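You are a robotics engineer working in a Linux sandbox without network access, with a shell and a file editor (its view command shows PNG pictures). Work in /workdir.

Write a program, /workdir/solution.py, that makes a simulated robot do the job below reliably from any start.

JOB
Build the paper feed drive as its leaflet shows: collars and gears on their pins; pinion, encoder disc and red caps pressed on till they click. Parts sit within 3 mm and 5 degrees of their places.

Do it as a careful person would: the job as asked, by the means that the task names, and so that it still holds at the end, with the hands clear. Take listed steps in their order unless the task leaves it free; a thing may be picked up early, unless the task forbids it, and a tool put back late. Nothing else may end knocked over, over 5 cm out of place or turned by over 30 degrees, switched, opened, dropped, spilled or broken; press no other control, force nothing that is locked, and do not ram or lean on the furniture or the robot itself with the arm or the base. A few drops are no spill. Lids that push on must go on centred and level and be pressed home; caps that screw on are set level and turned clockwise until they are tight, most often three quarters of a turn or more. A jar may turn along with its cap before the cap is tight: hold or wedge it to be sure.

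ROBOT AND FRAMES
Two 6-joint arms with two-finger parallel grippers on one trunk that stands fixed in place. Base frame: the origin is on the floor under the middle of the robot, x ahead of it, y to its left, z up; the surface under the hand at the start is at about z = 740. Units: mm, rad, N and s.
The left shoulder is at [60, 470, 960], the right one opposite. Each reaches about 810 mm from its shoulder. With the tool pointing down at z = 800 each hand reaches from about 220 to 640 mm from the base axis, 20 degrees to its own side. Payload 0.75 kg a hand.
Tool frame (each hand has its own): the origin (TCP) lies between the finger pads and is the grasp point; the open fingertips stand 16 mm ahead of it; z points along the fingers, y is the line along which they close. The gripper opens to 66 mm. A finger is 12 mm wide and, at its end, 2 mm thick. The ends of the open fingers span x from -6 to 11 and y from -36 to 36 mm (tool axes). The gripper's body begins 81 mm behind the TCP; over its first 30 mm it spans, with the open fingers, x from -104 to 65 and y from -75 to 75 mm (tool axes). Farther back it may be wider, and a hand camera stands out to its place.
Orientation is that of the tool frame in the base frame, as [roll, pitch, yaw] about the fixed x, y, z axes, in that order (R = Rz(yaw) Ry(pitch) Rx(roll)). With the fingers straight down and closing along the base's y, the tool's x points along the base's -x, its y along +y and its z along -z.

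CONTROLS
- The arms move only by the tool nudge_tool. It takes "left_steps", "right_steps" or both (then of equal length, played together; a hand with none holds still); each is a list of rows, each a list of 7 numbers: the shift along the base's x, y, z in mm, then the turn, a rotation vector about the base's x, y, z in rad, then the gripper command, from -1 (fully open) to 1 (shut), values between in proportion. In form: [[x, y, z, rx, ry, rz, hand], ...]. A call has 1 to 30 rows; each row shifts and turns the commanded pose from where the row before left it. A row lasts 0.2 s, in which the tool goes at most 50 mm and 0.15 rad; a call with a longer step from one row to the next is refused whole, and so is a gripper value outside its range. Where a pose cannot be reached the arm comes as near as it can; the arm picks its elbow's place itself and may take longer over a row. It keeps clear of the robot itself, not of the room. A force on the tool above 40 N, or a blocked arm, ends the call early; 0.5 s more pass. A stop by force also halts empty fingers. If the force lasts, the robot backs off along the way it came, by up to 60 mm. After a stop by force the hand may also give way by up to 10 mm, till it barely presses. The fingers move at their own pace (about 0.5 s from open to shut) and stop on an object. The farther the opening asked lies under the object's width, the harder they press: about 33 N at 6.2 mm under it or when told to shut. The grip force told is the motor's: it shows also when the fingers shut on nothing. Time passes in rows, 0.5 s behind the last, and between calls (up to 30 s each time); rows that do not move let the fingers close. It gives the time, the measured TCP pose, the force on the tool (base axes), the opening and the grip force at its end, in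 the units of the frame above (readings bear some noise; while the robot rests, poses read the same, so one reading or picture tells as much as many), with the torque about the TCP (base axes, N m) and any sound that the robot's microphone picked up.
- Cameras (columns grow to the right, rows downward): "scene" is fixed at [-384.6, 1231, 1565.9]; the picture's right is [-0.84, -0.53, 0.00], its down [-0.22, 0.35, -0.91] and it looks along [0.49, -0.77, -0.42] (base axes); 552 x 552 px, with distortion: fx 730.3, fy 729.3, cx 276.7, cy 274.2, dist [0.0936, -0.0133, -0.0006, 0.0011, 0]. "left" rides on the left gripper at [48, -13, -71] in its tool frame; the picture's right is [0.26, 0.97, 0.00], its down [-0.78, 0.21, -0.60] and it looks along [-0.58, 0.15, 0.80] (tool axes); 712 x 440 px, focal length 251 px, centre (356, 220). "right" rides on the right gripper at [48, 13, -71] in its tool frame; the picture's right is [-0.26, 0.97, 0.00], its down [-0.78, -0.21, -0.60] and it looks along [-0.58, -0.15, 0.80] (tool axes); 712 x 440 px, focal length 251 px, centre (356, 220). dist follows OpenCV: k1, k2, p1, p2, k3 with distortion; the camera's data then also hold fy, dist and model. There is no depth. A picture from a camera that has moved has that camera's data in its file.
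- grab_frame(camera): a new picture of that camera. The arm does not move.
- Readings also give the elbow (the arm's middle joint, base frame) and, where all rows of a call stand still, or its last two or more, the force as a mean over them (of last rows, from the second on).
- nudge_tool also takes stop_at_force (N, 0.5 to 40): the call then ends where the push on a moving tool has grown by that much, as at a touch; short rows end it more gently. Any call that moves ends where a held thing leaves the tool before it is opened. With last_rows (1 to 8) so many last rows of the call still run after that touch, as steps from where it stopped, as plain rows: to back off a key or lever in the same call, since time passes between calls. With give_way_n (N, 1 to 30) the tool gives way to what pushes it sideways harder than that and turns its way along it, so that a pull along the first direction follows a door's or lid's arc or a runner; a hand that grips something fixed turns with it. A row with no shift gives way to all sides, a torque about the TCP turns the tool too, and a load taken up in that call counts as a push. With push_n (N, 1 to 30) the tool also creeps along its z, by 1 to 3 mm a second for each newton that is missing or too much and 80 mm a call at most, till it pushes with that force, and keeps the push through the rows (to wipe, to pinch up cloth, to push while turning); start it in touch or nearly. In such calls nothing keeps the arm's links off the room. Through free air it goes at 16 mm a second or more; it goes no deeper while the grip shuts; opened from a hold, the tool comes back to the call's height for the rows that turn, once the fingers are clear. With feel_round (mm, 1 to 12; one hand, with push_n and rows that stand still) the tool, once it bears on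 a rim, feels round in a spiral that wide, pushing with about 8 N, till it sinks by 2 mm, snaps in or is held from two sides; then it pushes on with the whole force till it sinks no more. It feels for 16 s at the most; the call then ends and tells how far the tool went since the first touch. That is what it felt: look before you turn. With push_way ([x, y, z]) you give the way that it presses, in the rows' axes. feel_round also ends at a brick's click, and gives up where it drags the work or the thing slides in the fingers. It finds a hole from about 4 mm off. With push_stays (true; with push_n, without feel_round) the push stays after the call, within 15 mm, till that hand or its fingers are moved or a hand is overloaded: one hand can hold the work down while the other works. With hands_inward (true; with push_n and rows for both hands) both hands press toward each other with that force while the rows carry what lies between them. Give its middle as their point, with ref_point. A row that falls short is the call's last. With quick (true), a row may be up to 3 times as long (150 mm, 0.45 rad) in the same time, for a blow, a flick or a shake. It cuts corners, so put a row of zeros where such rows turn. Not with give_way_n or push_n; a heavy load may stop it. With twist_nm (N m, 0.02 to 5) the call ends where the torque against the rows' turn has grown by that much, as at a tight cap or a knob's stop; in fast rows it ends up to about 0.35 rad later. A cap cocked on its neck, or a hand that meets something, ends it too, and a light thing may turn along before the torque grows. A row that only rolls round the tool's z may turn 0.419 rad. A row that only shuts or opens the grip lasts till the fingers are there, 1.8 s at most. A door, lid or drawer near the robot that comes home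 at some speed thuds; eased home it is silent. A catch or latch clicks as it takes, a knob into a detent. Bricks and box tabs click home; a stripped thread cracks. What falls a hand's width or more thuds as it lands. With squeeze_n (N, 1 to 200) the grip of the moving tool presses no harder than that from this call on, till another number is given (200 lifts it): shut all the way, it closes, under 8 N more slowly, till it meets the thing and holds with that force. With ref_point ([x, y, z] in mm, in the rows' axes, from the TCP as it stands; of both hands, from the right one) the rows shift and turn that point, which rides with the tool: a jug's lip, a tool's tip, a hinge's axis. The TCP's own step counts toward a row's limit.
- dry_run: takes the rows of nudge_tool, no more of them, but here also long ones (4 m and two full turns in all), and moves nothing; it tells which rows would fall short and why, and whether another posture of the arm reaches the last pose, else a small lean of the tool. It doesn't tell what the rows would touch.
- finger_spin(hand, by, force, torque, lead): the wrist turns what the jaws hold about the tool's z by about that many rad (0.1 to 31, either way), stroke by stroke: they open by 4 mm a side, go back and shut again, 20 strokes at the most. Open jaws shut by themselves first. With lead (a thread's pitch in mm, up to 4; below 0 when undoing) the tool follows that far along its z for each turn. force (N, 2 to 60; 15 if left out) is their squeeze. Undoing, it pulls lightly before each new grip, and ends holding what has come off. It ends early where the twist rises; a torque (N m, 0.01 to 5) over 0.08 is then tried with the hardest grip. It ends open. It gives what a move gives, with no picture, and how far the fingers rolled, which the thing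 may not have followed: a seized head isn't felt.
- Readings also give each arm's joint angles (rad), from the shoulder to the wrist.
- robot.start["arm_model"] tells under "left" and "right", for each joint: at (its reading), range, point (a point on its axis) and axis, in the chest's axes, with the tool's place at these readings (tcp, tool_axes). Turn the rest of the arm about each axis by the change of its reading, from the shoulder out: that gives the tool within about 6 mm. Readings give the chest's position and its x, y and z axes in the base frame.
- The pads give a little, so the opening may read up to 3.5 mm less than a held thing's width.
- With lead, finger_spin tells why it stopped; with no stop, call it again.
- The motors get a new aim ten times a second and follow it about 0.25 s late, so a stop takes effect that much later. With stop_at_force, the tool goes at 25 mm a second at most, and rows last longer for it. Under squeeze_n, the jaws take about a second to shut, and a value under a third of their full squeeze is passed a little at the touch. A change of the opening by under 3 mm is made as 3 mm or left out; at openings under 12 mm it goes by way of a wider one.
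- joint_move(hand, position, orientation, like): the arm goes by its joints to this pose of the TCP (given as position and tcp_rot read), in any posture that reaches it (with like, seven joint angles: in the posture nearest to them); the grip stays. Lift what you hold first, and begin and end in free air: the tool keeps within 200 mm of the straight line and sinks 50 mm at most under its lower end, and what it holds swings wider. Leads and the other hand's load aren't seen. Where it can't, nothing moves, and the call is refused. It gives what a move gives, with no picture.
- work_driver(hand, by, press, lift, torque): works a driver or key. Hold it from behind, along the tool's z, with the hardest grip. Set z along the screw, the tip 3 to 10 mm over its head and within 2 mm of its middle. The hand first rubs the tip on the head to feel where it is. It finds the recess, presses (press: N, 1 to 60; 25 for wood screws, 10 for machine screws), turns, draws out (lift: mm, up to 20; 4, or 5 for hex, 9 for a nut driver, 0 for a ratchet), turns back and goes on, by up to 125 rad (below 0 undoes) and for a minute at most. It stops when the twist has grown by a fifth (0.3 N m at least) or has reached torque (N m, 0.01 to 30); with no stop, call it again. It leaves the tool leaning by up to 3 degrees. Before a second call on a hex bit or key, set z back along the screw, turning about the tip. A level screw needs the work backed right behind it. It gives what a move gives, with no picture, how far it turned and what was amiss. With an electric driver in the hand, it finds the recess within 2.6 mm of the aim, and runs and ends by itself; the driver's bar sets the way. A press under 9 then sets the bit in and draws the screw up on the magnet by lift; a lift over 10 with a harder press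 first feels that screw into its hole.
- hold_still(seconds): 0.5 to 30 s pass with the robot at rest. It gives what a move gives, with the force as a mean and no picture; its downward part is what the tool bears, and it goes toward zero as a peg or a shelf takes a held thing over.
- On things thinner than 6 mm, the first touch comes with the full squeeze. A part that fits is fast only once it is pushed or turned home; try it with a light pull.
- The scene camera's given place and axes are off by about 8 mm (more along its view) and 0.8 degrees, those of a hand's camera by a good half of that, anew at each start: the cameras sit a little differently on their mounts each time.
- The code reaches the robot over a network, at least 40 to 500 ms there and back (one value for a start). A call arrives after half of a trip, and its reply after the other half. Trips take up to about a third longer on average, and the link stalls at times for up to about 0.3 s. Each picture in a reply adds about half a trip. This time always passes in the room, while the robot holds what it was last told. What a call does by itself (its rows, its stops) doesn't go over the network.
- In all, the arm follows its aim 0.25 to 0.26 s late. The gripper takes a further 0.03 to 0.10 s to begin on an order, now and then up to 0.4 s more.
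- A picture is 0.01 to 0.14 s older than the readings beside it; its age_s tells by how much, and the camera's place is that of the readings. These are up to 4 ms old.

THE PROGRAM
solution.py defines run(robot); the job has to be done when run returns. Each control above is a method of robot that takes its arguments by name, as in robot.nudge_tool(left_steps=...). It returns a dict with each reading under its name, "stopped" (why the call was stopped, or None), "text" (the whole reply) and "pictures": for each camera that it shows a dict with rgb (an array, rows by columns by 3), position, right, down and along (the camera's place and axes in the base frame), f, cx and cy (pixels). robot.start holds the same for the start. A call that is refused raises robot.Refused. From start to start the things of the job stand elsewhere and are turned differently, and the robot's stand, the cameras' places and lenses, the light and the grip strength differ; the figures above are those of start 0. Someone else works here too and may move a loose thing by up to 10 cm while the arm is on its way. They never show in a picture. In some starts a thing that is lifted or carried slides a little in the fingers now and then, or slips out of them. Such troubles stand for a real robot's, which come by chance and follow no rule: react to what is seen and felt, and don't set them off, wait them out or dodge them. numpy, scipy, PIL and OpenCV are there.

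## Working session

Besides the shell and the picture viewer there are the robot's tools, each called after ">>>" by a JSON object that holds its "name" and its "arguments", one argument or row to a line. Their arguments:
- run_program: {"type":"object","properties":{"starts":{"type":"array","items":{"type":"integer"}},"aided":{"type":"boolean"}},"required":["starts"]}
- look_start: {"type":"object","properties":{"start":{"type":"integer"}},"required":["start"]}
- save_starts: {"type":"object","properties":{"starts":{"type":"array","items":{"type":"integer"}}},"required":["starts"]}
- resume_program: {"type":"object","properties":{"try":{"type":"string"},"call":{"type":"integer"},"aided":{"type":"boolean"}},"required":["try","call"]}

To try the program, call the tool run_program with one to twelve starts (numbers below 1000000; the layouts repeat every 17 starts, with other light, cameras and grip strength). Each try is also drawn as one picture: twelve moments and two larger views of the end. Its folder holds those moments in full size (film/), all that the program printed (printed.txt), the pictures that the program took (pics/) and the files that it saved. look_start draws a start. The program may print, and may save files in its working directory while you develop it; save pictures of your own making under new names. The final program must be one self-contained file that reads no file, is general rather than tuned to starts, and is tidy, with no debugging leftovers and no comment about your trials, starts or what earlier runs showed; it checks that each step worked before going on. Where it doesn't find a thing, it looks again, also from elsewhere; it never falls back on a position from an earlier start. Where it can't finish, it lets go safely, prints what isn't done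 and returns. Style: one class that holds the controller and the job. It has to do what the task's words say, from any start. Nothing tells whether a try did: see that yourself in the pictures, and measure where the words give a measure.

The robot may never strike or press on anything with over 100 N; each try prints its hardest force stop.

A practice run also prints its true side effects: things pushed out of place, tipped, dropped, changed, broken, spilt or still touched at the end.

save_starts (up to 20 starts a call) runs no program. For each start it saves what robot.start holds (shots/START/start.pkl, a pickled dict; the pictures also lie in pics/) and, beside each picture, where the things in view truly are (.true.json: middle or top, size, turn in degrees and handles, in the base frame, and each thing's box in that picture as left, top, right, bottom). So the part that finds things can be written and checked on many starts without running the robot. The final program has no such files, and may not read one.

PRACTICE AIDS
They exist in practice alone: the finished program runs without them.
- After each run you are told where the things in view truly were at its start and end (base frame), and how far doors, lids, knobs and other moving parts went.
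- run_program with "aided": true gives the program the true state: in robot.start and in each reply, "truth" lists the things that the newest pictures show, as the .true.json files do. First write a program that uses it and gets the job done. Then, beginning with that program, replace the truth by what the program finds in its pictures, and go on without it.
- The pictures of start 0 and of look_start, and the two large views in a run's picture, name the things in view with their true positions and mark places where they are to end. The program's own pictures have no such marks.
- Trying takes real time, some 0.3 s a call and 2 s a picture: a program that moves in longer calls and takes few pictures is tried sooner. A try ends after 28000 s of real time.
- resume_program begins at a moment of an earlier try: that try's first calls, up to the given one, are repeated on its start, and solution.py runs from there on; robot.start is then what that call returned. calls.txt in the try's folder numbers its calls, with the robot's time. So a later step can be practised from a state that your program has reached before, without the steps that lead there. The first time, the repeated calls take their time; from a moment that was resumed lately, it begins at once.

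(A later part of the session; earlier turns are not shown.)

```bash
cd /workdir && cat core.py
```

```text
from functools import lru_cache
from types import SimpleNamespace as Record

import cv2
import numpy as np
from scipy.spatial import ConvexHull
from scipy.spatial.transform import Rotation

UP = np.array([0.0, 0.0, 1.0])
SIDE = {"left": 1, "right": -1}
GLARE = 243


# ---------------------------------------------------------------- geometry

def unit(v):
    return v / np.maximum(np.linalg.norm(v, axis=-1, keepdims=True), 1e-9)


def turn(vector):
    return Rotation.from_rotvec(vector).as_matrix()


def turn_vector(matrix):
    return Rotation.from_matrix(matrix).as_rotvec()


def frame(axes=None, origin=(0, 0, 0)):
    T = np.eye(4)
    if axes is not None:
        T[:3, :3] = axes
    T[:3, 3] = origin
    return T


def inv(T):
    return frame(T[:3, :3].T, -T[:3, :3].T @ T[:3, 3])


def carry(T, points):
    return np.asarray(points) @ T[:3, :3].T + T[:3, 3]


def shifted(step, pivot):
    """The motion that turns by step[3:] about the pivot and then shifts by step[:3]."""
    R = turn(step[3:])
    return frame(R, pivot - R @ pivot + step[:3])


def step_of(T, pivot):
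    return np.r_[carry(T, pivot) - pivot, turn_vector(T[:3, :3])]


# ---------------------------------------------------------------- outlines
# An outline is an array with one row for each sample: the point, the tangent, the way out of the
# body, and the change of colour that is expected on the way out (zeros: any change).

ANY, BRIGHTER, BLUER = (0, 0, 0), (1, 0, 0), (0, 1, 0)


def samples(points, tangents, outward, change, toothed=False):
    columns = [np.broadcast_to(np.asarray(a, float), points.shape) for a in (points, tangents, outward, change)]
    return np.hstack(columns + [np.full((len(points), 1), float(toothed))])


def line(start, end, outward, count, change=ANY):
    start, end = np.asarray(start, float), np.asarray(end, float)
    along = (np.arange(count)[:, None] + 0.5) / count
    return samples(start + along * (end - start), unit(end - start), outward, change)


def circle(centre, radius, count, change=ANY, toothed=False):
    angle = np.arange(count) * 2 * np.pi / count
    out = np.c_[np.cos(angle), np.sin(angle), 0 * angle]
    return samples(np.asarray(centre) + radius * out, np.cross(UP, out), out, change, toothed)


def flanks(cylinder, eye, count, change=ANY):
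    """The two straight edges of an upright cylinder (x, y, radius, foot, top) as the eye sees it."""
    x, y, radius, foot, top = cylinder
    distance = np.hypot(eye[0] - x, eye[1] - y)
    spread = np.arccos(min(radius / max(distance, 1e-6), 1.0))
    edges = []
    for angle in np.arctan2(eye[1] - y, eye[0] - x) + np.array([-spread, spread]):
        out = np.array([np.cos(angle), np.sin(angle), 0.0])
        edges.append(line([x, y, foot] + radius * out, [x, y, top] + radius * out, out, count, change))
    return np.vstack(edges)


def hidden(points, eye, cylinders):
    """Which of the points lie behind upright cylinders (x, y, radius, foot, top)."""
    if not len(cylinders):
        return np.zeros(len(points), bool)
    x, y, radius, foot, top = np.asarray(cylinders, float).T
    ray = (eye - points)[:, None, :]
    dx, dy = points[:, :1] - x, points[:, 1:2] - y
    flat = ray[..., 0] ** 2 + ray[..., 1] ** 2 + 1e-9
    nearest = -(dx * ray[..., 0] + dy * ray[..., 1]) / flat
    inside = nearest ** 2 - (dx ** 2 + dy ** 2 - radius ** 2) / flat
    half = np.sqrt(np.maximum(inside, 0))
    ends = (np.array([foot, top])[:, None] - points[:, 2:]) / (ray[..., 2] + 1e-9)
    enter = np.maximum(np.maximum(nearest - half, ends.min(axis=0)), 0)
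    leave = np.minimum(nearest + half, ends.max(axis=0))
    return ((inside > 0) & (leave > enter + 1e-4)).any(axis=1)


# ---------------------------------------------------------------- pictures

def make_view(picture):
    rgb = picture["rgb"].astype(np.float32)
    return Record(rgb=rgb, soft=cv2.GaussianBlur(rgb, (0, 0), 0.6), f=picture["f"],
                  centre=np.array([picture["cx"], picture["cy"]]) - 0.5,
                  free=np.ones(rgb.shape[:2], np.uint8), pose=None)


def pixels(view, points):
    """Where points, given in the camera's frame, fall in the picture."""
    return view.f * points[..., :2] / np.maximum(points[..., 2:], 1.0) + view.centre


def read(image, uv):
    uv = np.asarray(uv, np.float32)
    flat = uv.reshape(-1, uv.shape[-2], 2)
    values = cv2.remap(image, flat[..., 0], flat[..., 1], cv2.INTER_LINEAR, borderMode=cv2.BORDER_REPLICATE)
    return values.reshape(uv.shape[:-1] + image.shape[2:])


def in_sight(view, uv, border=3):
    size = np.array(view.free.shape[::-1])
    cell = np.clip(np.rint(uv).astype(int), 0, size - 1)
    return ((uv > border) & (uv < size - 1 - border)).all(axis=-1) & (view.free[cell[..., 1], cell[..., 0]] > 0)


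def tone(rgb):
    """Brightness, blueness and greenness, on scales that do not depend on the exposure."""
    r, g, b = np.moveaxis(np.log(rgb + 12.0), -1, 0)
    return np.stack([(r + g + b) / 3, b - r, g - (r + b) / 2], axis=-1)


def edge_profiles(view, outline, pose, pivot, reach):
    """Scans the picture across each sample of an outline that has this pose in the camera's frame."""
    points = carry(pose, outline[:, :3])
    uv = pixels(view, points)
    tangent = pixels(view, points + 0.1 * outline[:, 3:6] @ pose[:3, :3].T) - uv
    keep = in_sight(view, uv) & (points[:, 2] > 20) & (np.linalg.norm(tangent, axis=1) * points[:, 2] > 2.5)
    if keep.sum() < 4:
        return None
    outline, points, uv, tangent = outline[keep], points[keep], uv[keep], tangent[keep]
    normal = unit(tangent)[:, ::-1] * [1, -1]
    out = pixels(view, points + 0.1 * outline[:, 6:9] @ pose[:3, :3].T) - uv
    normal *= np.where((out * normal).sum(axis=1) < 0, -1, 1)[:, None]
    slope = np.c_[normal, -(normal * points[:, :2]).sum(axis=1) / points[:, 2]] * view.f / points[:, 2:]
    slope = slope @ pose[:3, :3]
    offsets = np.arange(-reach - 1.5, reach + 1.51, 0.5)
    scan = uv[:, None] + offsets[:, None] * normal[:, None]
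    toothed = outline[:, 12] > 0
    tangent = np.where(toothed[:, None], 10.5 * tangent, 1.2 * unit(tangent))
    colour = sum(read(view.soft, scan + k * tangent[:, None]) for k in (-1, 0, 1)) / 3
    if toothed.any():
        across = 7.5 * out[toothed, None]
        colour[toothed] = sum(read(view.soft, scan[toothed] + k * tangent[toothed, None] + j * across)
                              for k in (-1, 0, 1) for j in (-1, 0, 1)) / 9
    steepness = np.linalg.norm(colour[:, 4:-2] - colour[:, 2:-4], axis=2)
    shade = tone(colour)
    change = (shade[:, 6:] - shade[:, :-6]) * [1, 1.5, 1.5]
    wanted = outline[:, None, 9:12]
    contrast = np.where(wanted.any(axis=2), np.maximum((change * wanted).sum(axis=2), 0),
                        np.linalg.norm(change, axis=2))
    strength = contrast ** 2 / (contrast ** 2 + np.where(toothed, 0.08, 0.15)[:, None] ** 2) * in_sight(view, scan[:, 3:-3], 0)
    burnt = (colour[:, np.abs(offsets) < 2.1, :2] > GLARE).all(axis=(1, 2))
    return Record(offsets=offsets[3:-3], steepness=steepness, strength=strength, uv=uv, normal=normal, burnt=burnt,
                  slope=np.c_[slope, np.cross(outline[:, :3] - pivot, slope)])


def nearest_edges(scan, reach):
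    """The offset in pixels and the weight of the likeliest edge on each scan line."""
    s, rows = scan.steepness, np.arange(len(scan.uv))
    peak = (s[:, 1:-1] >= s[:, :-2]) & (s[:, 1:-1] > s[:, 2:])
    merit = peak * scan.strength[:, 1:-1] * np.sqrt(s[:, 1:-1]) * np.exp(-(scan.offsets[1:-1] / reach) ** 2)
    best = merit.argmax(axis=1) + 1
    before, at, after = s[rows, best - 1], s[rows, best], s[rows, best + 1]
    fraction = np.clip((after - before) / np.maximum(2 * (2 * at - before - after), 1e-6), -0.5, 0.5)
    return scan.offsets[best] + 0.5 * fraction, scan.strength[rows, best] * (merit.max(axis=1) > 0)


def search_step(scan, doubt, random):
    """The step, within the given covariance, that lays most samples on edges; by sampling ever closer."""
    mean, root, firmness = np.zeros(6), np.linalg.cholesky(doubt), np.linalg.inv(doubt)
    rows = np.arange(len(scan.uv))
    for blur in (6.0, 4.0, 3.0, 2.0, 1.5, 1.0):
        strength = cv2.GaussianBlur(scan.strength.astype(np.float32), (0, 1), blur)
        steps = mean + random.standard_normal((1500, 6)) @ root.T
        cell = np.rint((steps @ scan.slope.T - scan.offsets[0]) * 2).astype(int)
        score = strength[rows, np.clip(cell, 0, len(scan.offsets) - 1)].mean(axis=1)
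        score -= 0.002 * ((steps @ firmness) * steps).sum(axis=1)
        best = steps[np.argsort(-score)[:40]]
        mean = best[:10].mean(axis=0)
        root = np.linalg.cholesky(np.cov(best.T) * 1.3 + 0.001 * doubt)
    return best[0]


def align(view, shape, pose, pivot, doubt, search=0, start=None, noise=1.0):
    """Fits a rigid shape to the picture's edges.

    shape(eye) gives its outline; pose is where it is expected in the camera's frame, and doubt the
    covariance of its shift and turn from there, in its own axes and about the pivot.
    """
    if np.ndim(doubt) == 1:
        doubt = np.diag(np.square(doubt))
    pivot, firmness = np.asarray(pivot, float), np.linalg.inv(doubt)
    fit = Record(pose=pose if start is None else start, support=0.0, count=0, information=np.zeros((6, 6)))
    if search:
        scan = edge_profiles(view, shape(inv(fit.pose)[:3, 3]), fit.pose, pivot, search)
        if scan is not None:
            fit.pose = fit.pose @ shifted(search_step(scan, doubt, np.random.default_rng(0)), pivot)
    for reach in (4.0, 3.0, 2.0, 2.0):
        scan = edge_profiles(view, shape(inv(fit.pose)[:3, 3]), fit.pose, pivot, reach + 1)
        if scan is None:
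            return Record(pose=pose, support=0.0, count=0, information=np.zeros((6, 6)))
        offset, strength = nearest_edges(scan, reach)
        moved, step = step_of(inv(pose) @ fit.pose, pivot), np.zeros(6)
        for scale in np.linspace(reach, reach / 4, 5):
            weight = strength / (1 + ((offset - scan.slope @ step) / scale) ** 2) ** 2 / noise ** 2
            fit.information = scan.slope.T @ (weight[:, None] * scan.slope)
            step = np.linalg.solve(fit.information + firmness, scan.slope.T @ (weight * offset) - firmness @ moved)
        fit.pose = fit.pose @ shifted(step, pivot)
        agreeing = strength * (np.abs(offset - scan.slope @ step) < 1.0)
        fit.support, fit.count = agreeing.sum() / (len(offset) - 0.7 * scan.burnt.sum()), len(offset)
    return fit


# ---------------------------------------------------------------- the hand

def camera_mount(hand):
    """The nominal place of a hand's camera in its tool frame."""
    side = SIDE[hand]
    along = unit(np.array([-0.5765, 0.1525 * side, 0.8027]))
    right = np.array([0.2563 * side, 0.9666, 0.0])
    right = unit(right - along * (right @ along))
    return frame(np.c_[right, np.cross(along, right), along], [48, -13 * side, -71.5])


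def finger_outline(opening):
    edges = []
    for side in (-1, 1):
        mirror, half = np.array([1, side, 1]), np.array([0, opening / 2, 0])
        for start, end, out, count in (((9.0, 0, 12.9), (1.0, 0, 12.9), (0, -1, 0), 10),
                                       ((-0.5, 0.2, 10.8), (-20.2, 5.65, -43.7), (0, -1, 0), 26),
                                       ((10.1, 3.4, 11.2), (17.3, 17.6, -23.0), (1, 0, 0.3), 21)):
            edges.append(line((start + half) * mirror, (end + half) * mirror, out * mirror, count, BRIGHTER))
    return np.vstack(edges)


FINGER_HULLS = (
    [(9.8, 0, 13), (0.2, 0, 13), (9.8, 2.7, 13), (0.2, 2.7, 13), (20.5, 24, -38), (24.6, 3.5, -45.5),
     (-26, 7.3, -60), (-20, 26, -40)],
    [(20.5, 24, -38), (25, 3.5, -45.5), (24, 25, -44), (27, 3.5, -51), (27, 25, -51), (26, 3.5, -58),
     (26, 25, -58), (-26, 7.3, -60), (-26, 26, -60), (5, 7.3, -76), (5, 26, -76)])
FINGER_ROOT = [(20.5, 24, -38), (25, 3.5, -45.5), (24, 25, -41), (27, 3.5, -51), (28, 26, -50), (26, 3.5, -58),
               (26, 29, -58), (-26, 7.3, -60), (-26, 30, -60), (5, 7.3, -76), (5, 36, -76), (19, 30, -44),
               (20, 36, -52), (15, 40, -60)]


def mask_fingers(view, mount, opening, margin=3):
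    for side in (-1, 1):
        for hull in (FINGER_HULLS[0], FINGER_ROOT):
            corners = (np.array(hull) + [0, opening / 2, 0]) * [1, side, 1]
            uv = cv2.convexHull(np.rint(pixels(view, carry(inv(mount), corners))).astype(np.int32))
            cv2.fillConvexPoly(view.free, uv, 0)
            cv2.polylines(view.free, [uv], True, 0, 2 * margin)


def behind_fingers(points, eye, opening):
    """Which points, given like the eye in the tool frame, the fingers hide from it."""
    blocked = np.zeros(len(points), bool)
    for finger in hand_solids(round(opening + 1.5))[:2]:
        planes = finger.equations
        start, rate = points @ planes[:, :3].T + planes[:, 3] - 0.4, (eye - points) @ planes[:, :3].T + 1e-9
        blocked |= (np.where(rate < 0, -start / rate, 0).max(axis=1, initial=0)
                    < np.where(rate > 0, -start / rate, 1).min(axis=1, initial=1))
    return blocked


def box(xs, ys, zs):
    return np.array([(x, y, z) for x in xs for y in ys for z in zs], float)


@lru_cache(maxsize=64)
def hand_solids(*openings):
    """The fingers on their way between these openings, the gripper's body and its bracket: hulls in the tool frame."""
    finger = np.vstack([np.vstack(FINGER_HULLS) + [0, opening / 2, 0] for opening in openings])
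    return [ConvexHull(corners) for corners in (finger, finger * [1, -1, 1], box((-32, 65), (-70, 70), (-130, -78)),
                                                box((-106, -32), (-26, 26), (-128, -93)))]


# ---------------------------------------------------------------- the arm

UPPER_ARM, FOREARM, HAND_LENGTH = np.array([60.0, 0.0, 300.0]), 300.0, 199.7
WRIST_TO_TOOL = np.array([[0.0, 0.0, 1.0], [0.0, 1.0, 0.0], [-1.0, 0.0, 0.0]])
LOWEST_JOINTS = np.array([-2.0, -1.5, 0.45, -2.0, 0.2, -3.0])
HIGHEST_JOINTS = np.array([2.0, 1.19, 2.75, 2.0, 2.1, 3.0])
EASY_MARGINS = np.array([0.3, 0.12, 0.35, 0.6, 0.35, 0.1])
STIFFNESS = np.array([43.0, 265.0, 227.0, 78.0, 37.0, 10.4]) * 1000
SLACK = np.array([2.4, 4.8, 6.8, 2.4, 3.1, 2.8]) / 1000
CREEP = np.array([1.0, 1.5, 2.0, 2.5, 3.0, 3.0]) / 1000
JITTER = np.array([0.6, 0.6, 0.6, 0.0023, 0.0023, 0.0023])


def about(axis, angle):
    c, s, i, j = np.cos(angle), np.sin(angle), (axis + 1) % 3, (axis + 2) % 3
    R = np.eye(3)
    R[i, i], R[i, j], R[j, i], R[j, j] = c, -s, s, c
    return R


def shoulder(hand):
    return np.array([60.0, 470.0 * SIDE[hand], 960.0])


def forward(hand, q):
    """The tool's pose at these joint angles, and how it shifts and turns with each of them."""
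    side, root = SIDE[hand], shoulder(hand)
    waist = about(2, -side * q[0])
    elbow = root + waist @ about(1, q[1]) @ UPPER_ARM
    forearm = waist @ about(1, q[1] + q[2] - np.pi / 2)
    wrist = elbow + FOREARM * forearm[:, 0]
    bent = forearm @ about(0, -side * q[3]) @ about(1, q[4])
    tip = wrist + HAND_LENGTH * bent[:, 0]
    axes = np.array([-side * UP, waist[:, 1], waist[:, 1], -side * forearm[:, 0], bent[:, 1], -side * bent[:, 0]])
    levers = tip - np.array([root, root, elbow, wrist, wrist, wrist])
    return frame(bent @ about(0, -side * q[5]) @ WRIST_TO_TOOL, tip), np.vstack([np.cross(axes, levers).T, axes.T])


def inverse(hand, pose):
    """The joint angles, elbow up, that give this tool pose; the arm is straight if it is too far."""
    side, upper = SIDE[hand], np.linalg.norm(UPPER_ARM)
    wrist = pose[:3, 3] - HAND_LENGTH * pose[:3, 2] - shoulder(hand)
    bend = np.arccos(np.clip((wrist @ wrist - upper ** 2 - FOREARM ** 2) / (2 * upper * FOREARM), -1, 1))
    rise = (np.arctan2(wrist[2], np.hypot(wrist[0], wrist[1]))
            + np.arctan2(FOREARM * np.sin(bend), upper + FOREARM * np.cos(bend)))
    crank, heading = np.arctan2(UPPER_ARM[0], UPPER_ARM[2]), np.arctan2(wrist[1], wrist[0])
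    M = (about(2, heading) @ about(1, bend - rise)).T @ pose[:3, :3] @ WRIST_TO_TOOL.T
    return np.array([-side * heading, np.pi / 2 - rise - crank, bend + crank, -side * np.arctan2(M[1, 0], -M[2, 0]),
                     np.arccos(np.clip(M[0, 0], -1, 1)), -side * np.arctan2(M[0, 1], M[0, 2])])


def tool_axes(heading, lean):
    """Fingers down and leaning toward the heading, with the camera on top and the jaws level."""
    return about(2, heading) @ about(1, -lean) @ np.diag([1.0, -1.0, -1.0])


def sag_and_slack(hand, q):
    """How far each joint's aim has to lie off for the arm's weight, and how far for its friction."""
    pose, slope = forward(hand, q)
    weight = 0.65 * (slope[2] + np.cross(slope[3:].T, pose[:3, :3] @ [-19, 0, -98])[:, 2])
    weight[1] -= 1.34 * (about(1, q[1]) @ UPPER_ARM)[0]
    weight[1:3] -= 0.51 * FOREARM * np.sin(q[1] + q[2])
    sag = 9.81 * weight / STIFFNESS
    return sag * [0, 0.7, 0.45, 0.8, 0.5, 0], SLACK + np.abs(sag) * [0, 0.35, 0, 0, 0, 0]


def strain(q):
    """Zero for a comfortable posture, one at the limit of a joint, and rising beyond."""
    room = np.minimum(q - LOWEST_JOINTS, HIGHEST_JOINTS - q)
    return float((np.maximum(1 - room / EASY_MARGINS, 0) ** 2).max())
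```

```bash
cd /workdir && cat parts.py
```

```text
from core import *

# ---------------------------------------------------------------- the kit
# The board frame has its origin on the mat under the middle of the plate, x away from the robot.

MAT_LEVEL, TABLE_TOP, RIM_TOP, PLATE_TOP = 746.0, -6.0, 4.0, 9.7
PLATE_HALF, MAT, RIM_WIDTH = (54.2, 124.4), (-165.1, 79.8, -316.0, 297.0), 3.5
WORK_AREA, STAND_FRONT, STAND_TOP = (-178, 130, -430, 430), 200.0, 835.0
PIN_RADIUS, BORE_RADIUS, MOTOR_RADIUS = 2.9, 3.27, 12.4
PINS = {"cream": (-7.24, 84.64, 44.5), "black": (5.52, 49.33, 35.5), "white": (-12.75, 17.72, 26.5),
        "motor": (0.07, -10.05, 26.5), "orange": (-11.14, -34.03, 26.5), "grey": (3.11, -58.74, 35.5),
        "green": (-9.36, -93.07, 44.5)}
# A part is a stack of tiers (radius, top, toothed); a bored one is open at both ends, the others only below.
# The fingertips take it at the height "grip"; "shade" is the brightness of a plain part beside the mat's.
KINDS = {
    "cream gear": Record(tiers=[(28, 8, True), (9, 18, False)], grip=8.3, bored=True, colour="yellow"),
    "green gear": Record(tiers=[(24, 8, True), (9, 18, False)], grip=8.3, bored=True, colour="green"),
    "black gear": Record(tiers=[(26, 8, True), (9, 18, True)], grip=8.3, bored=True, colour="plain", shade=-0.5),
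    "white gear": Record(tiers=[(22, 8, True), (10, 18, True)], grip=8.3, bored=True, colour="plain", shade=0.75),
    "grey gear": Record(tiers=[(20, 8, True), (12, 18, True)], grip=8.3, bored=True, colour="plain", shade=0.13),
    "orange gear": Record(tiers=[(18, 8, True), (8, 18, True)], grip=8.3, bored=True, colour="orange"),
    "motor pinion": Record(tiers=[(8, 18, True)], grip=7.0, bored=True, colour="purple"),
    "tall collar": Record(tiers=[(7.1, 18, False)], grip=7.0, bored=True, colour="yellow"),
    "short collar": Record(tiers=[(7.1, 9, False)], grip=3.0, bored=True, colour="yellow"),
    "retaining cap": Record(tiers=[(6.35, 12, False)], grip=4.2, bored=False, colour="red"),
    "encoder disc": Record(tiers=[(16.35, 2, False), (6.8, 14, False)], grip=5.0, bored=False, colour="plain", shade=0.65),
}
HUES = {"green": (45, 110), "yellow": (135, 175), "orange": (171, 198), "red": (196, 235), "purple": (255, 322)}
FIRM_FITS = ("motor pinion", "encoder disc")
PRESS_FITS = FIRM_FITS + ("retaining cap",)
# The leaflet's steps: the part, its pin, and how high over the plate it sits.
LEAFLET = [("motor pinion", "motor", 0), ("orange gear", "orange", 0), ("white gear", "white", 0),
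           ("short collar", "black", 0), ("short collar", "grey", 0),
           ("tall collar", "green", 0), ("tall collar", "cream", 0),
           ("grey gear", "grey", 9), ("black gear", "black", 9), ("green gear", "green", 18), ("cream gear", "cream", 18),
           ("retaining cap", "orange", 19), ("retaining cap", "white", 19), ("retaining cap", "black", 28),
           ("retaining cap", "grey", 28), ("retaining cap", "green", 37), ("retaining cap", "cream", 37),
           ("encoder disc", "motor", 18)]


def facing(outline, eye):
    return (unit(eye - outline[:, :3]) * outline[:, 6:9]).sum(axis=1)


def cylinders_of(kind, place, shrink=0.0):
    feet = [0] + [tier[1] for tier in KINDS[kind].tiers]
    return [(place[0], place[1], radius - shrink, place[2] + foot, place[2] + top - shrink)
            for (radius, top, _), foot in zip(KINDS[kind].tiers, feet)]


def height_of(kind):
    return KINDS[kind].tiers[-1][1]


def part_outline(kind, eye, place=np.zeros(3)):
    spec, edges = KINDS[kind], []
    for (x, y, radius, foot, top), (_, _, toothed) in zip(cylinders_of(kind, place), spec.tiers):
        for z, in_front in ((top, eye[2] > top), (foot, eye[2] < foot)):
            rim = circle([x, y, z], radius - 0.3 * toothed, int(16 + 2 * radius), ANY, toothed)
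            turned = facing(rim, eye)
            edges.append(rim[turned < (0.03 if toothed else 2)] if in_front else rim[turned > 0.11])
        if top - foot > 4 and turned.max() > (0.85 if toothed else 0.2):
            edges.append(flanks((x, y, radius + 0.6 * toothed, foot, top), eye, 5))
    edges = np.vstack(edges)
    edges = edges[~hidden(edges[:, :3], eye, cylinders_of(kind, place + UP * 0.2, 0.5))]
    near, far = place + UP * height_of(kind), place
    if eye[2] < far[2]:
        near, far = far, near
    elif eye[2] < near[2] or not spec.bored:
        return edges
    mouth = circle(far, BORE_RADIUS, 24)
    through = mouth[:, :3] + (eye - mouth[:, :3]) * (near[2] - far[2]) / (eye[2] - far[2])
    return np.vstack([edges, circle(near, BORE_RADIUS, 32),
                      mouth[np.linalg.norm(through - near, axis=1) < (BORE_RADIUS - 1) * spec.bored]])


def board_outline(eye, fitted, blockers=()):
    (hx, hy), z, (x0, x1, y0, y1), edges = PLATE_HALF, PLATE_TOP, MAT, []
    for s in (-1, 1):
        edges += [line([s * hx, a, z], [s * hx, b, z], [s, 0, 0], 30, BLUER) for a, b in ((22 - hy, -16), (16, hy - 22))]
        edges += [line([a, s * hy, z], [b, s * hy, z], [0, s, 0], 8, BLUER) for a, b in ((22 - hx, -14), (14, hx - 22))]
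    plate = np.vstack(edges)
    rim = np.vstack([line([x0, y0, 0], [x0, y1, 0], [1, 0, 0], 100, BLUER), line([x1, y0, 0], [x1, y1, 0], [-1, 0, 0], 100, BLUER),
                     line([x0, y0, 0], [x1, y0, 0], [0, 1, 0], 50, BLUER), line([x0, y1, 0], [x1, y1, 0], [0, -1, 0], 50, BLUER)])
    rim[facing(rim, eye) < 0, 2] = RIM_TOP
    edges = [plate[facing(plate, eye) < 0], rim, circle([*PINS["motor"][:2], z], MOTOR_RADIUS, 30, BRIGHTER)]
    solids = list(blockers)
    for x, y, height in PINS.values():
        top, foot = circle([x, y, z + height - 0.7], PIN_RADIUS, 14), circle([x, y, z], PIN_RADIUS, 14)
        edges += [flanks((x, y, PIN_RADIUS, z + 1, z + height - 1.5), eye, 10), top[facing(top, eye) < 0.25],
                  foot[facing(foot, eye) > 0.15]]
        solids.append((x, y, PIN_RADIUS - 0.2, z, z + height - 0.9))
    for part in fitted:
        edges.append(part_outline(part.kind, eye, part.pose[:3, 3]))
        solids += cylinders_of(part.kind, part.pose[:3, 3], 0.3)
    edges = np.vstack(edges)
    return edges[~hidden(edges[:, :3], eye, solids)]


def within(points, x0, x1, y0, y1, margin=0.0):
    x, y = points[..., 0], points[..., 1]
    return (x > x0 - margin) & (x < x1 + margin) & (y > y0 - margin) & (y < y1 + margin)


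def on_plate(points, margin=0.0):
    return within(points, -PLATE_HALF[0], PLATE_HALF[0], -PLATE_HALF[1], PLATE_HALF[1], margin)


def border(x0, x1, y0, y1, z):
    corners = np.array([(x0, y0, z), (x1, y0, z), (x1, y1, z), (x0, y1, z)])
    return np.vstack([np.linspace(a, b, int(np.linalg.norm(b - a) / 3)) for a, b in zip(corners, np.roll(corners, 1, 0))])


def ground_grid(x0, x1, y0, y1, spacing, z=0.0):
    x, y = np.meshgrid(np.arange(x0, x1 + 1e-6, spacing), np.arange(y0, y1 + 1e-6, spacing), indexing="ij")
    return np.stack([x, y, np.full(x.shape, z)], axis=-1)


@lru_cache(maxsize=1)
def furniture():
    """Points on all that is fixed: rim, plate, pins and the leaflet behind them."""
    (hx, hy), (x0, x1, y0, y1), w = PLATE_HALF, MAT, RIM_WIDTH
    leaflet = ground_grid(0, 230, -165, 165, 15)[..., ::-1].reshape(-1, 3)
    leaflet[:, 0] = x1 + 8 + 0.2 * leaflet[:, 2]
    return np.vstack([border(*MAT, RIM_TOP), border(x0 - w, x1 + w, y0 - w, y1 + w, RIM_TOP), leaflet,
                      border(-hx - 6, hx + 6, -hy - 6, hy + 6, PLATE_TOP),
                      *(circle([x, y, PLATE_TOP + z], PIN_RADIUS, 8)[:, :3]
                        for x, y, height in PINS.values() for z in np.arange(height + 1, 0, -7))])


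def find_mat(view, camera):
    """The rough pose of the board in the base frame: where a blue mat with a grey plate fits the picture best."""
    spacing, (x0, x1, y0, y1) = 4.0, MAT
    ground = ground_grid(STAND_FRONT, 900, -800, 800, spacing, MAT_LEVEL)
    seen = carry(inv(camera), ground)
    uv = pixels(view, seen)
    shade = tone(read(cv2.GaussianBlur(view.rgb, (0, 0), 2), uv))
    valid = in_sight(view, uv) & (seen[..., 2] > 50)
    bright = valid & (shade[..., 0] >= np.median(shade[valid][:, 0]))
    blue = np.clip((shade[..., 1] - np.percentile(shade[bright][:, 1], 30) - 0.25) / 0.1, -1, 1)
    evidence = (blue * valid * np.where(blue < 0, 0.5, 1)).astype(np.float32)
    patch, best = ground_grid(-240, 240, -400, 400, spacing), (0.0, None)
    for yaw in np.arange(-0.36, 0.37, 0.03):
        points = patch @ about(2, yaw)
        template = 2.0 * (within(points, *MAT) & ~on_plate(points)) - within(points, x0 + 20, x1, y0, y1, 30)
        score = cv2.filter2D(evidence, -1, template.astype(np.float32), borderType=cv2.BORDER_CONSTANT)
        if score.max() > best[0]:
            best = score.max(), frame(about(2, yaw), ground[np.unravel_index(score.argmax(), score.shape)])
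    return best[1]


# ---------------------------------------------------------------- finding parts

def floor_at(point):
    return PLATE_TOP if on_plate(point) else 0.0 if within(point, *MAT) else TABLE_TOP


def middle_of(part):
    return carry(part.pose, UP * height_of(part.kind) / 2)


def upright(part):
    return part.pose[2, 2] > 0.95


@lru_cache(maxsize=None)
def skins(kind, margin=0.0):
    """For each tier of a part, points on rings round it."""
    return [np.vstack([circle(UP * z, radius + margin, 24)[:, :3] for z in np.linspace(foot - margin, top + margin, 3)])
            for _, _, radius, foot, top in cylinders_of(kind, np.zeros(3))]


def cover(view, solids):
    """The pixels that convex solids, each given by its points in the board frame, take up in the picture."""
    mask = np.zeros_like(view.free)
    for solid in solids:
        points = carry(view.pose, solid)
        if points[:, 2].max() > 20:
            points[:, 2] = np.maximum(points[:, 2], 20)
            cv2.fillConvexPoly(mask, cv2.convexHull(np.rint(pixels(view, points) * 8).astype(np.int32)), 1, 8, 3)
    return mask > 0


def silhouette(view, part, margin=0.0):
    return cover(view, [carry(part.pose, skin) for skin in skins(part.kind, margin)])


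def ground_under(view, uv, z):
    """Where the rays through these pixels meet a level of the board frame."""
    camera = inv(view.pose)
    rays = np.concatenate([(uv - view.centre) / view.f, np.ones(uv.shape[:-1] + (1,))], axis=-1) @ camera[:3, :3].T
    return camera[:3, 3] + rays * (z - camera[2, 3]) / np.minimum(rays[..., 2:], -0.05)


def sort_colours(view, white):
    """Notes, for each colour of the kit, the pixels that have it and the pixels where it would stand out."""
    shade = tone(view.soft) - white
    depth, hue = np.hypot(shade[..., 1], shade[..., 2]), np.degrees(np.arctan2(shade[..., 2], shade[..., 1])) % 360
    (hx, hy), (x0, x1, y0, y1), free = PLATE_HALF, MAT, view.free > 0
    ground = ground_under(view, np.moveaxis(np.indices(free.shape)[::-1], 0, -1), 0.0)
    fixed = [box((-hx - 8, hx + 8), (-hy - 8, hy + 8), (0, PLATE_TOP))]
    fixed += [box((x - 4, x + 4), (y - 4, y + 4), (0, PLATE_TOP + height + 1)) for x, y, height in PINS.values()]
    view.shade = shade[..., 0]
    on_mat = free & within(ground, *MAT, -3) & ~cover(view, fixed)
    view.colours = {name: ((depth > 0.17) & (hue > low) & (hue < high), free) for name, (low, high) in HUES.items()}
    glare = (view.soft[..., :2].min(axis=-1) > GLARE) & ~view.colours["yellow"][0]
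    view.colours["yellow"] = (view.colours["yellow"][0] | glare, free & (on_mat | ~glare))
    view.colours["plain"] = (depth < 0.18, on_mat)


def mat_tone(view):
    """The colour of the mat in this picture, or None if too little of it shows."""
    points = ground_grid(*MAT, 6).reshape(-1, 3)
    points = carry(view.pose, points[~on_plate(points, 10)])
    uv = pixels(view, points)
    uv = uv[in_sight(view, uv) & (points[:, 2] > 30)]
    if len(uv) < 100:
        return None
    shade = tone(read(view.soft, uv))
    return np.median(shade[shade[:, 1] > np.percentile(shade[:, 1], 85) - 0.15], axis=0)


def match(view, part, blocked=False):
    """How much of a part's place is in sight, how much of that and of the space round it has its colour."""
    has, tells = view.colours[KINDS[part.kind].colour]
    tells, whole = tells & ~np.asarray(blocked), silhouette(view, part)
    inside, around = whole & tells, silhouette(view, part, 3.5) & ~silhouette(view, part, 1.2) & tells
    points = carry(view.pose @ part.pose, np.vstack(skins(part.kind)))
    framed = (points[:, 2] > 30) & (np.abs(pixels(view, points) - view.centre) < view.centre).all(axis=1)
    shade = 0.0
    if hasattr(KINDS[part.kind], "shade") and inside.any() and around.any():
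        shade = np.percentile(view.shade[inside], 70) - np.percentile(view.shade[around], 70) - KINDS[part.kind].shade
    return Record(seen=framed.mean() * inside.sum() / (whole.sum() + 1), fill=(inside & has).sum() / (inside.sum() + 1),
                  spill=(around & has).sum() / (around.sum() + 1), off_shade=np.clip(abs(shade) - 0.25, 0, 0.6))


def fit_part(view, kind, pose, reach=3.0):
    """Fits a part that rests near this pose to the picture; it may shift, and turn if it lies on its side."""
    pivot, axes = UP * height_of(kind) / 2, np.kron(np.eye(2), pose[:3, :3])
    doubt = axes.T @ np.diag(np.array([reach, reach, 0.2, 1e-3, 1e-3, 1e-3 if abs(pose[2, 2]) > 0.95 else 0.3]) ** 2) @ axes
    span, readings = view.f * 2.5 * reach / carry(view.pose @ pose, pivot)[2], []
    for search in (0, int(np.clip(span, 6, 25))):
        fit = align(view, lambda eye: part_outline(kind, eye), view.pose @ pose, pivot, doubt, search)
        part = Record(kind=kind, pose=inv(view.pose) @ fit.pose, fit=fit, sure=False)
        if readings and np.abs(part.pose - readings[0].pose).max() < 0.3:
            break
        part.match = match(view, part)
        part.score = (fit.support + part.match.fill - 1.5 * part.match.spill - 0.4 * part.match.off_shade) / 2
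        readings.append(part)
    return max(readings, key=lambda part: part.score)


def resting_poses(kind, ground):
    """The ways in which a part may rest with its middle on a ray; ground(z) is the ray's point at a level."""
    radius, half = KINDS[kind].tiers[0][0], height_of(kind) / 2
    floor = floor_at(ground(half))
    if len(KINDS[kind].tiers) > 1:
        return [frame(None, ground(floor + 6) - UP * 6)]
    lying = [about(2, yaw) @ about(1, np.pi / 2) for yaw in np.arange(4) * np.pi / 4]
    return [frame(None, ground(floor + half) - UP * half)] + [
        frame(axes, ground(floor + radius - 0.3) - axes[:, 2] * half) for axes in lying]


def fit_lying(view, part):
    """The best fit of a part on its side, in the place where it seems to stand."""
    uv = pixels(view, carry(view.pose, middle_of(part)))
    poses = resting_poses(part.kind, lambda z: ground_under(view, uv, z))[1:]
    return max((fit_part(view, part.kind, pose) for pose in poses), key=lambda fit: fit.score, default=part)


def new_parts(view, explained, kinds):
    """The parts that show in the picture outside the explained pixels; "sure" unless another reading fits as well."""
    eye, found = inv(view.pose)[:3, 3], []
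    for colour, (has, tells) in view.colours.items():
        blobs = cv2.morphologyEx((has & tells & ~explained).astype(np.uint8), cv2.MORPH_OPEN, np.ones((3, 3), np.uint8))
        _, _, boxes, centres = cv2.connectedComponentsWithStats(blobs)
        for area, centre in zip(boxes[1:, 4], centres[1:]):
            spot, fits = ground_under(view, centre, 6.0), []
            if area < 40 or unit(eye - spot)[2] < 0.6 or not within(spot, *WORK_AREA) or within(spot, MAT[1], 999, -170, 170):
                continue
            for kind in (kind for kind in kinds if KINDS[kind].colour == colour):
                for pose in resting_poses(kind, lambda z: ground_under(view, centre, z)):
                    if 0.45 < area / (silhouette(view, Record(kind=kind, pose=pose)).sum() + 1) < 1.6:
                        fits.append(fit_part(view, kind, pose))
                        fits[-1].score += 0.03 * upright(fits[-1])
            best = max(fits, key=lambda part: part.score, default=None)
            if best is not None and best.score > 0.66 and best.match.seen > 0.7:
                best.rival = max((p.score for p in fits if (p.kind, upright(p)) != (best.kind, upright(best))), default=0)
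                best.sure = best.score > max(0.72, best.rival + 0.07) and best.match.seen > 0.88
                found.append(best)
    return found


def fit_held(view, load, mount, opening, doubt):
    """Fits a part that sits between the fingers to the picture."""
    def shape(eye):
        edges = part_outline(load.kind, eye)
        return edges[~behind_fingers(carry(load.pose, edges[:, :3]), mount[:3, 3], opening)]
    whole = Record(**{**vars(view), "free": np.ones_like(view.free)})
    return align(whole, shape, inv(mount) @ load.pose, UP * (KINDS[load.kind].grip + 4), [*doubt, 1e-4], search=10, noise=1.5)


def height_on_pin(view, part, pin, others):
    """How high over its seat a part shows on its pin, or None if it does not show there."""
    place = part.pose[:3, 3]
    solids = [solid for other in others for solid in cylinders_of(other.kind, other.pose[:3, 3] - place, 0.3)]
    if KINDS[part.kind].bored:
        solids.append((0, 0, PIN_RADIUS + 0.5, height_of(part.kind) - 1, PLATE_TOP + PINS[pin][2] - place[2]))

    def shape(eye):
        edges = part_outline(part.kind, eye)
        return edges[~hidden(edges[:, :3], eye, solids)]
    pin_length = PLATE_TOP + PINS[pin][2] - place[2]
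    for height in np.arange(0, pin_length, 7):
        fit = align(view, shape, view.pose @ frame(None, place + UP * height), np.zeros(3), [.3, .3, 4, .003, .003, 1e-4], 10)
        pose = inv(view.pose) @ fit.pose
        coloured = KINDS[part.kind].colour == "plain" or match(view, Record(kind=part.kind, pose=pose)).fill > 0.5
        if fit.count > 25 and fit.support > (0.42 if height else 0.35) and coloured and pose[2, 3] > place[2] - 5.5:
            return pose[2, 3] - place[2]
    return None
```

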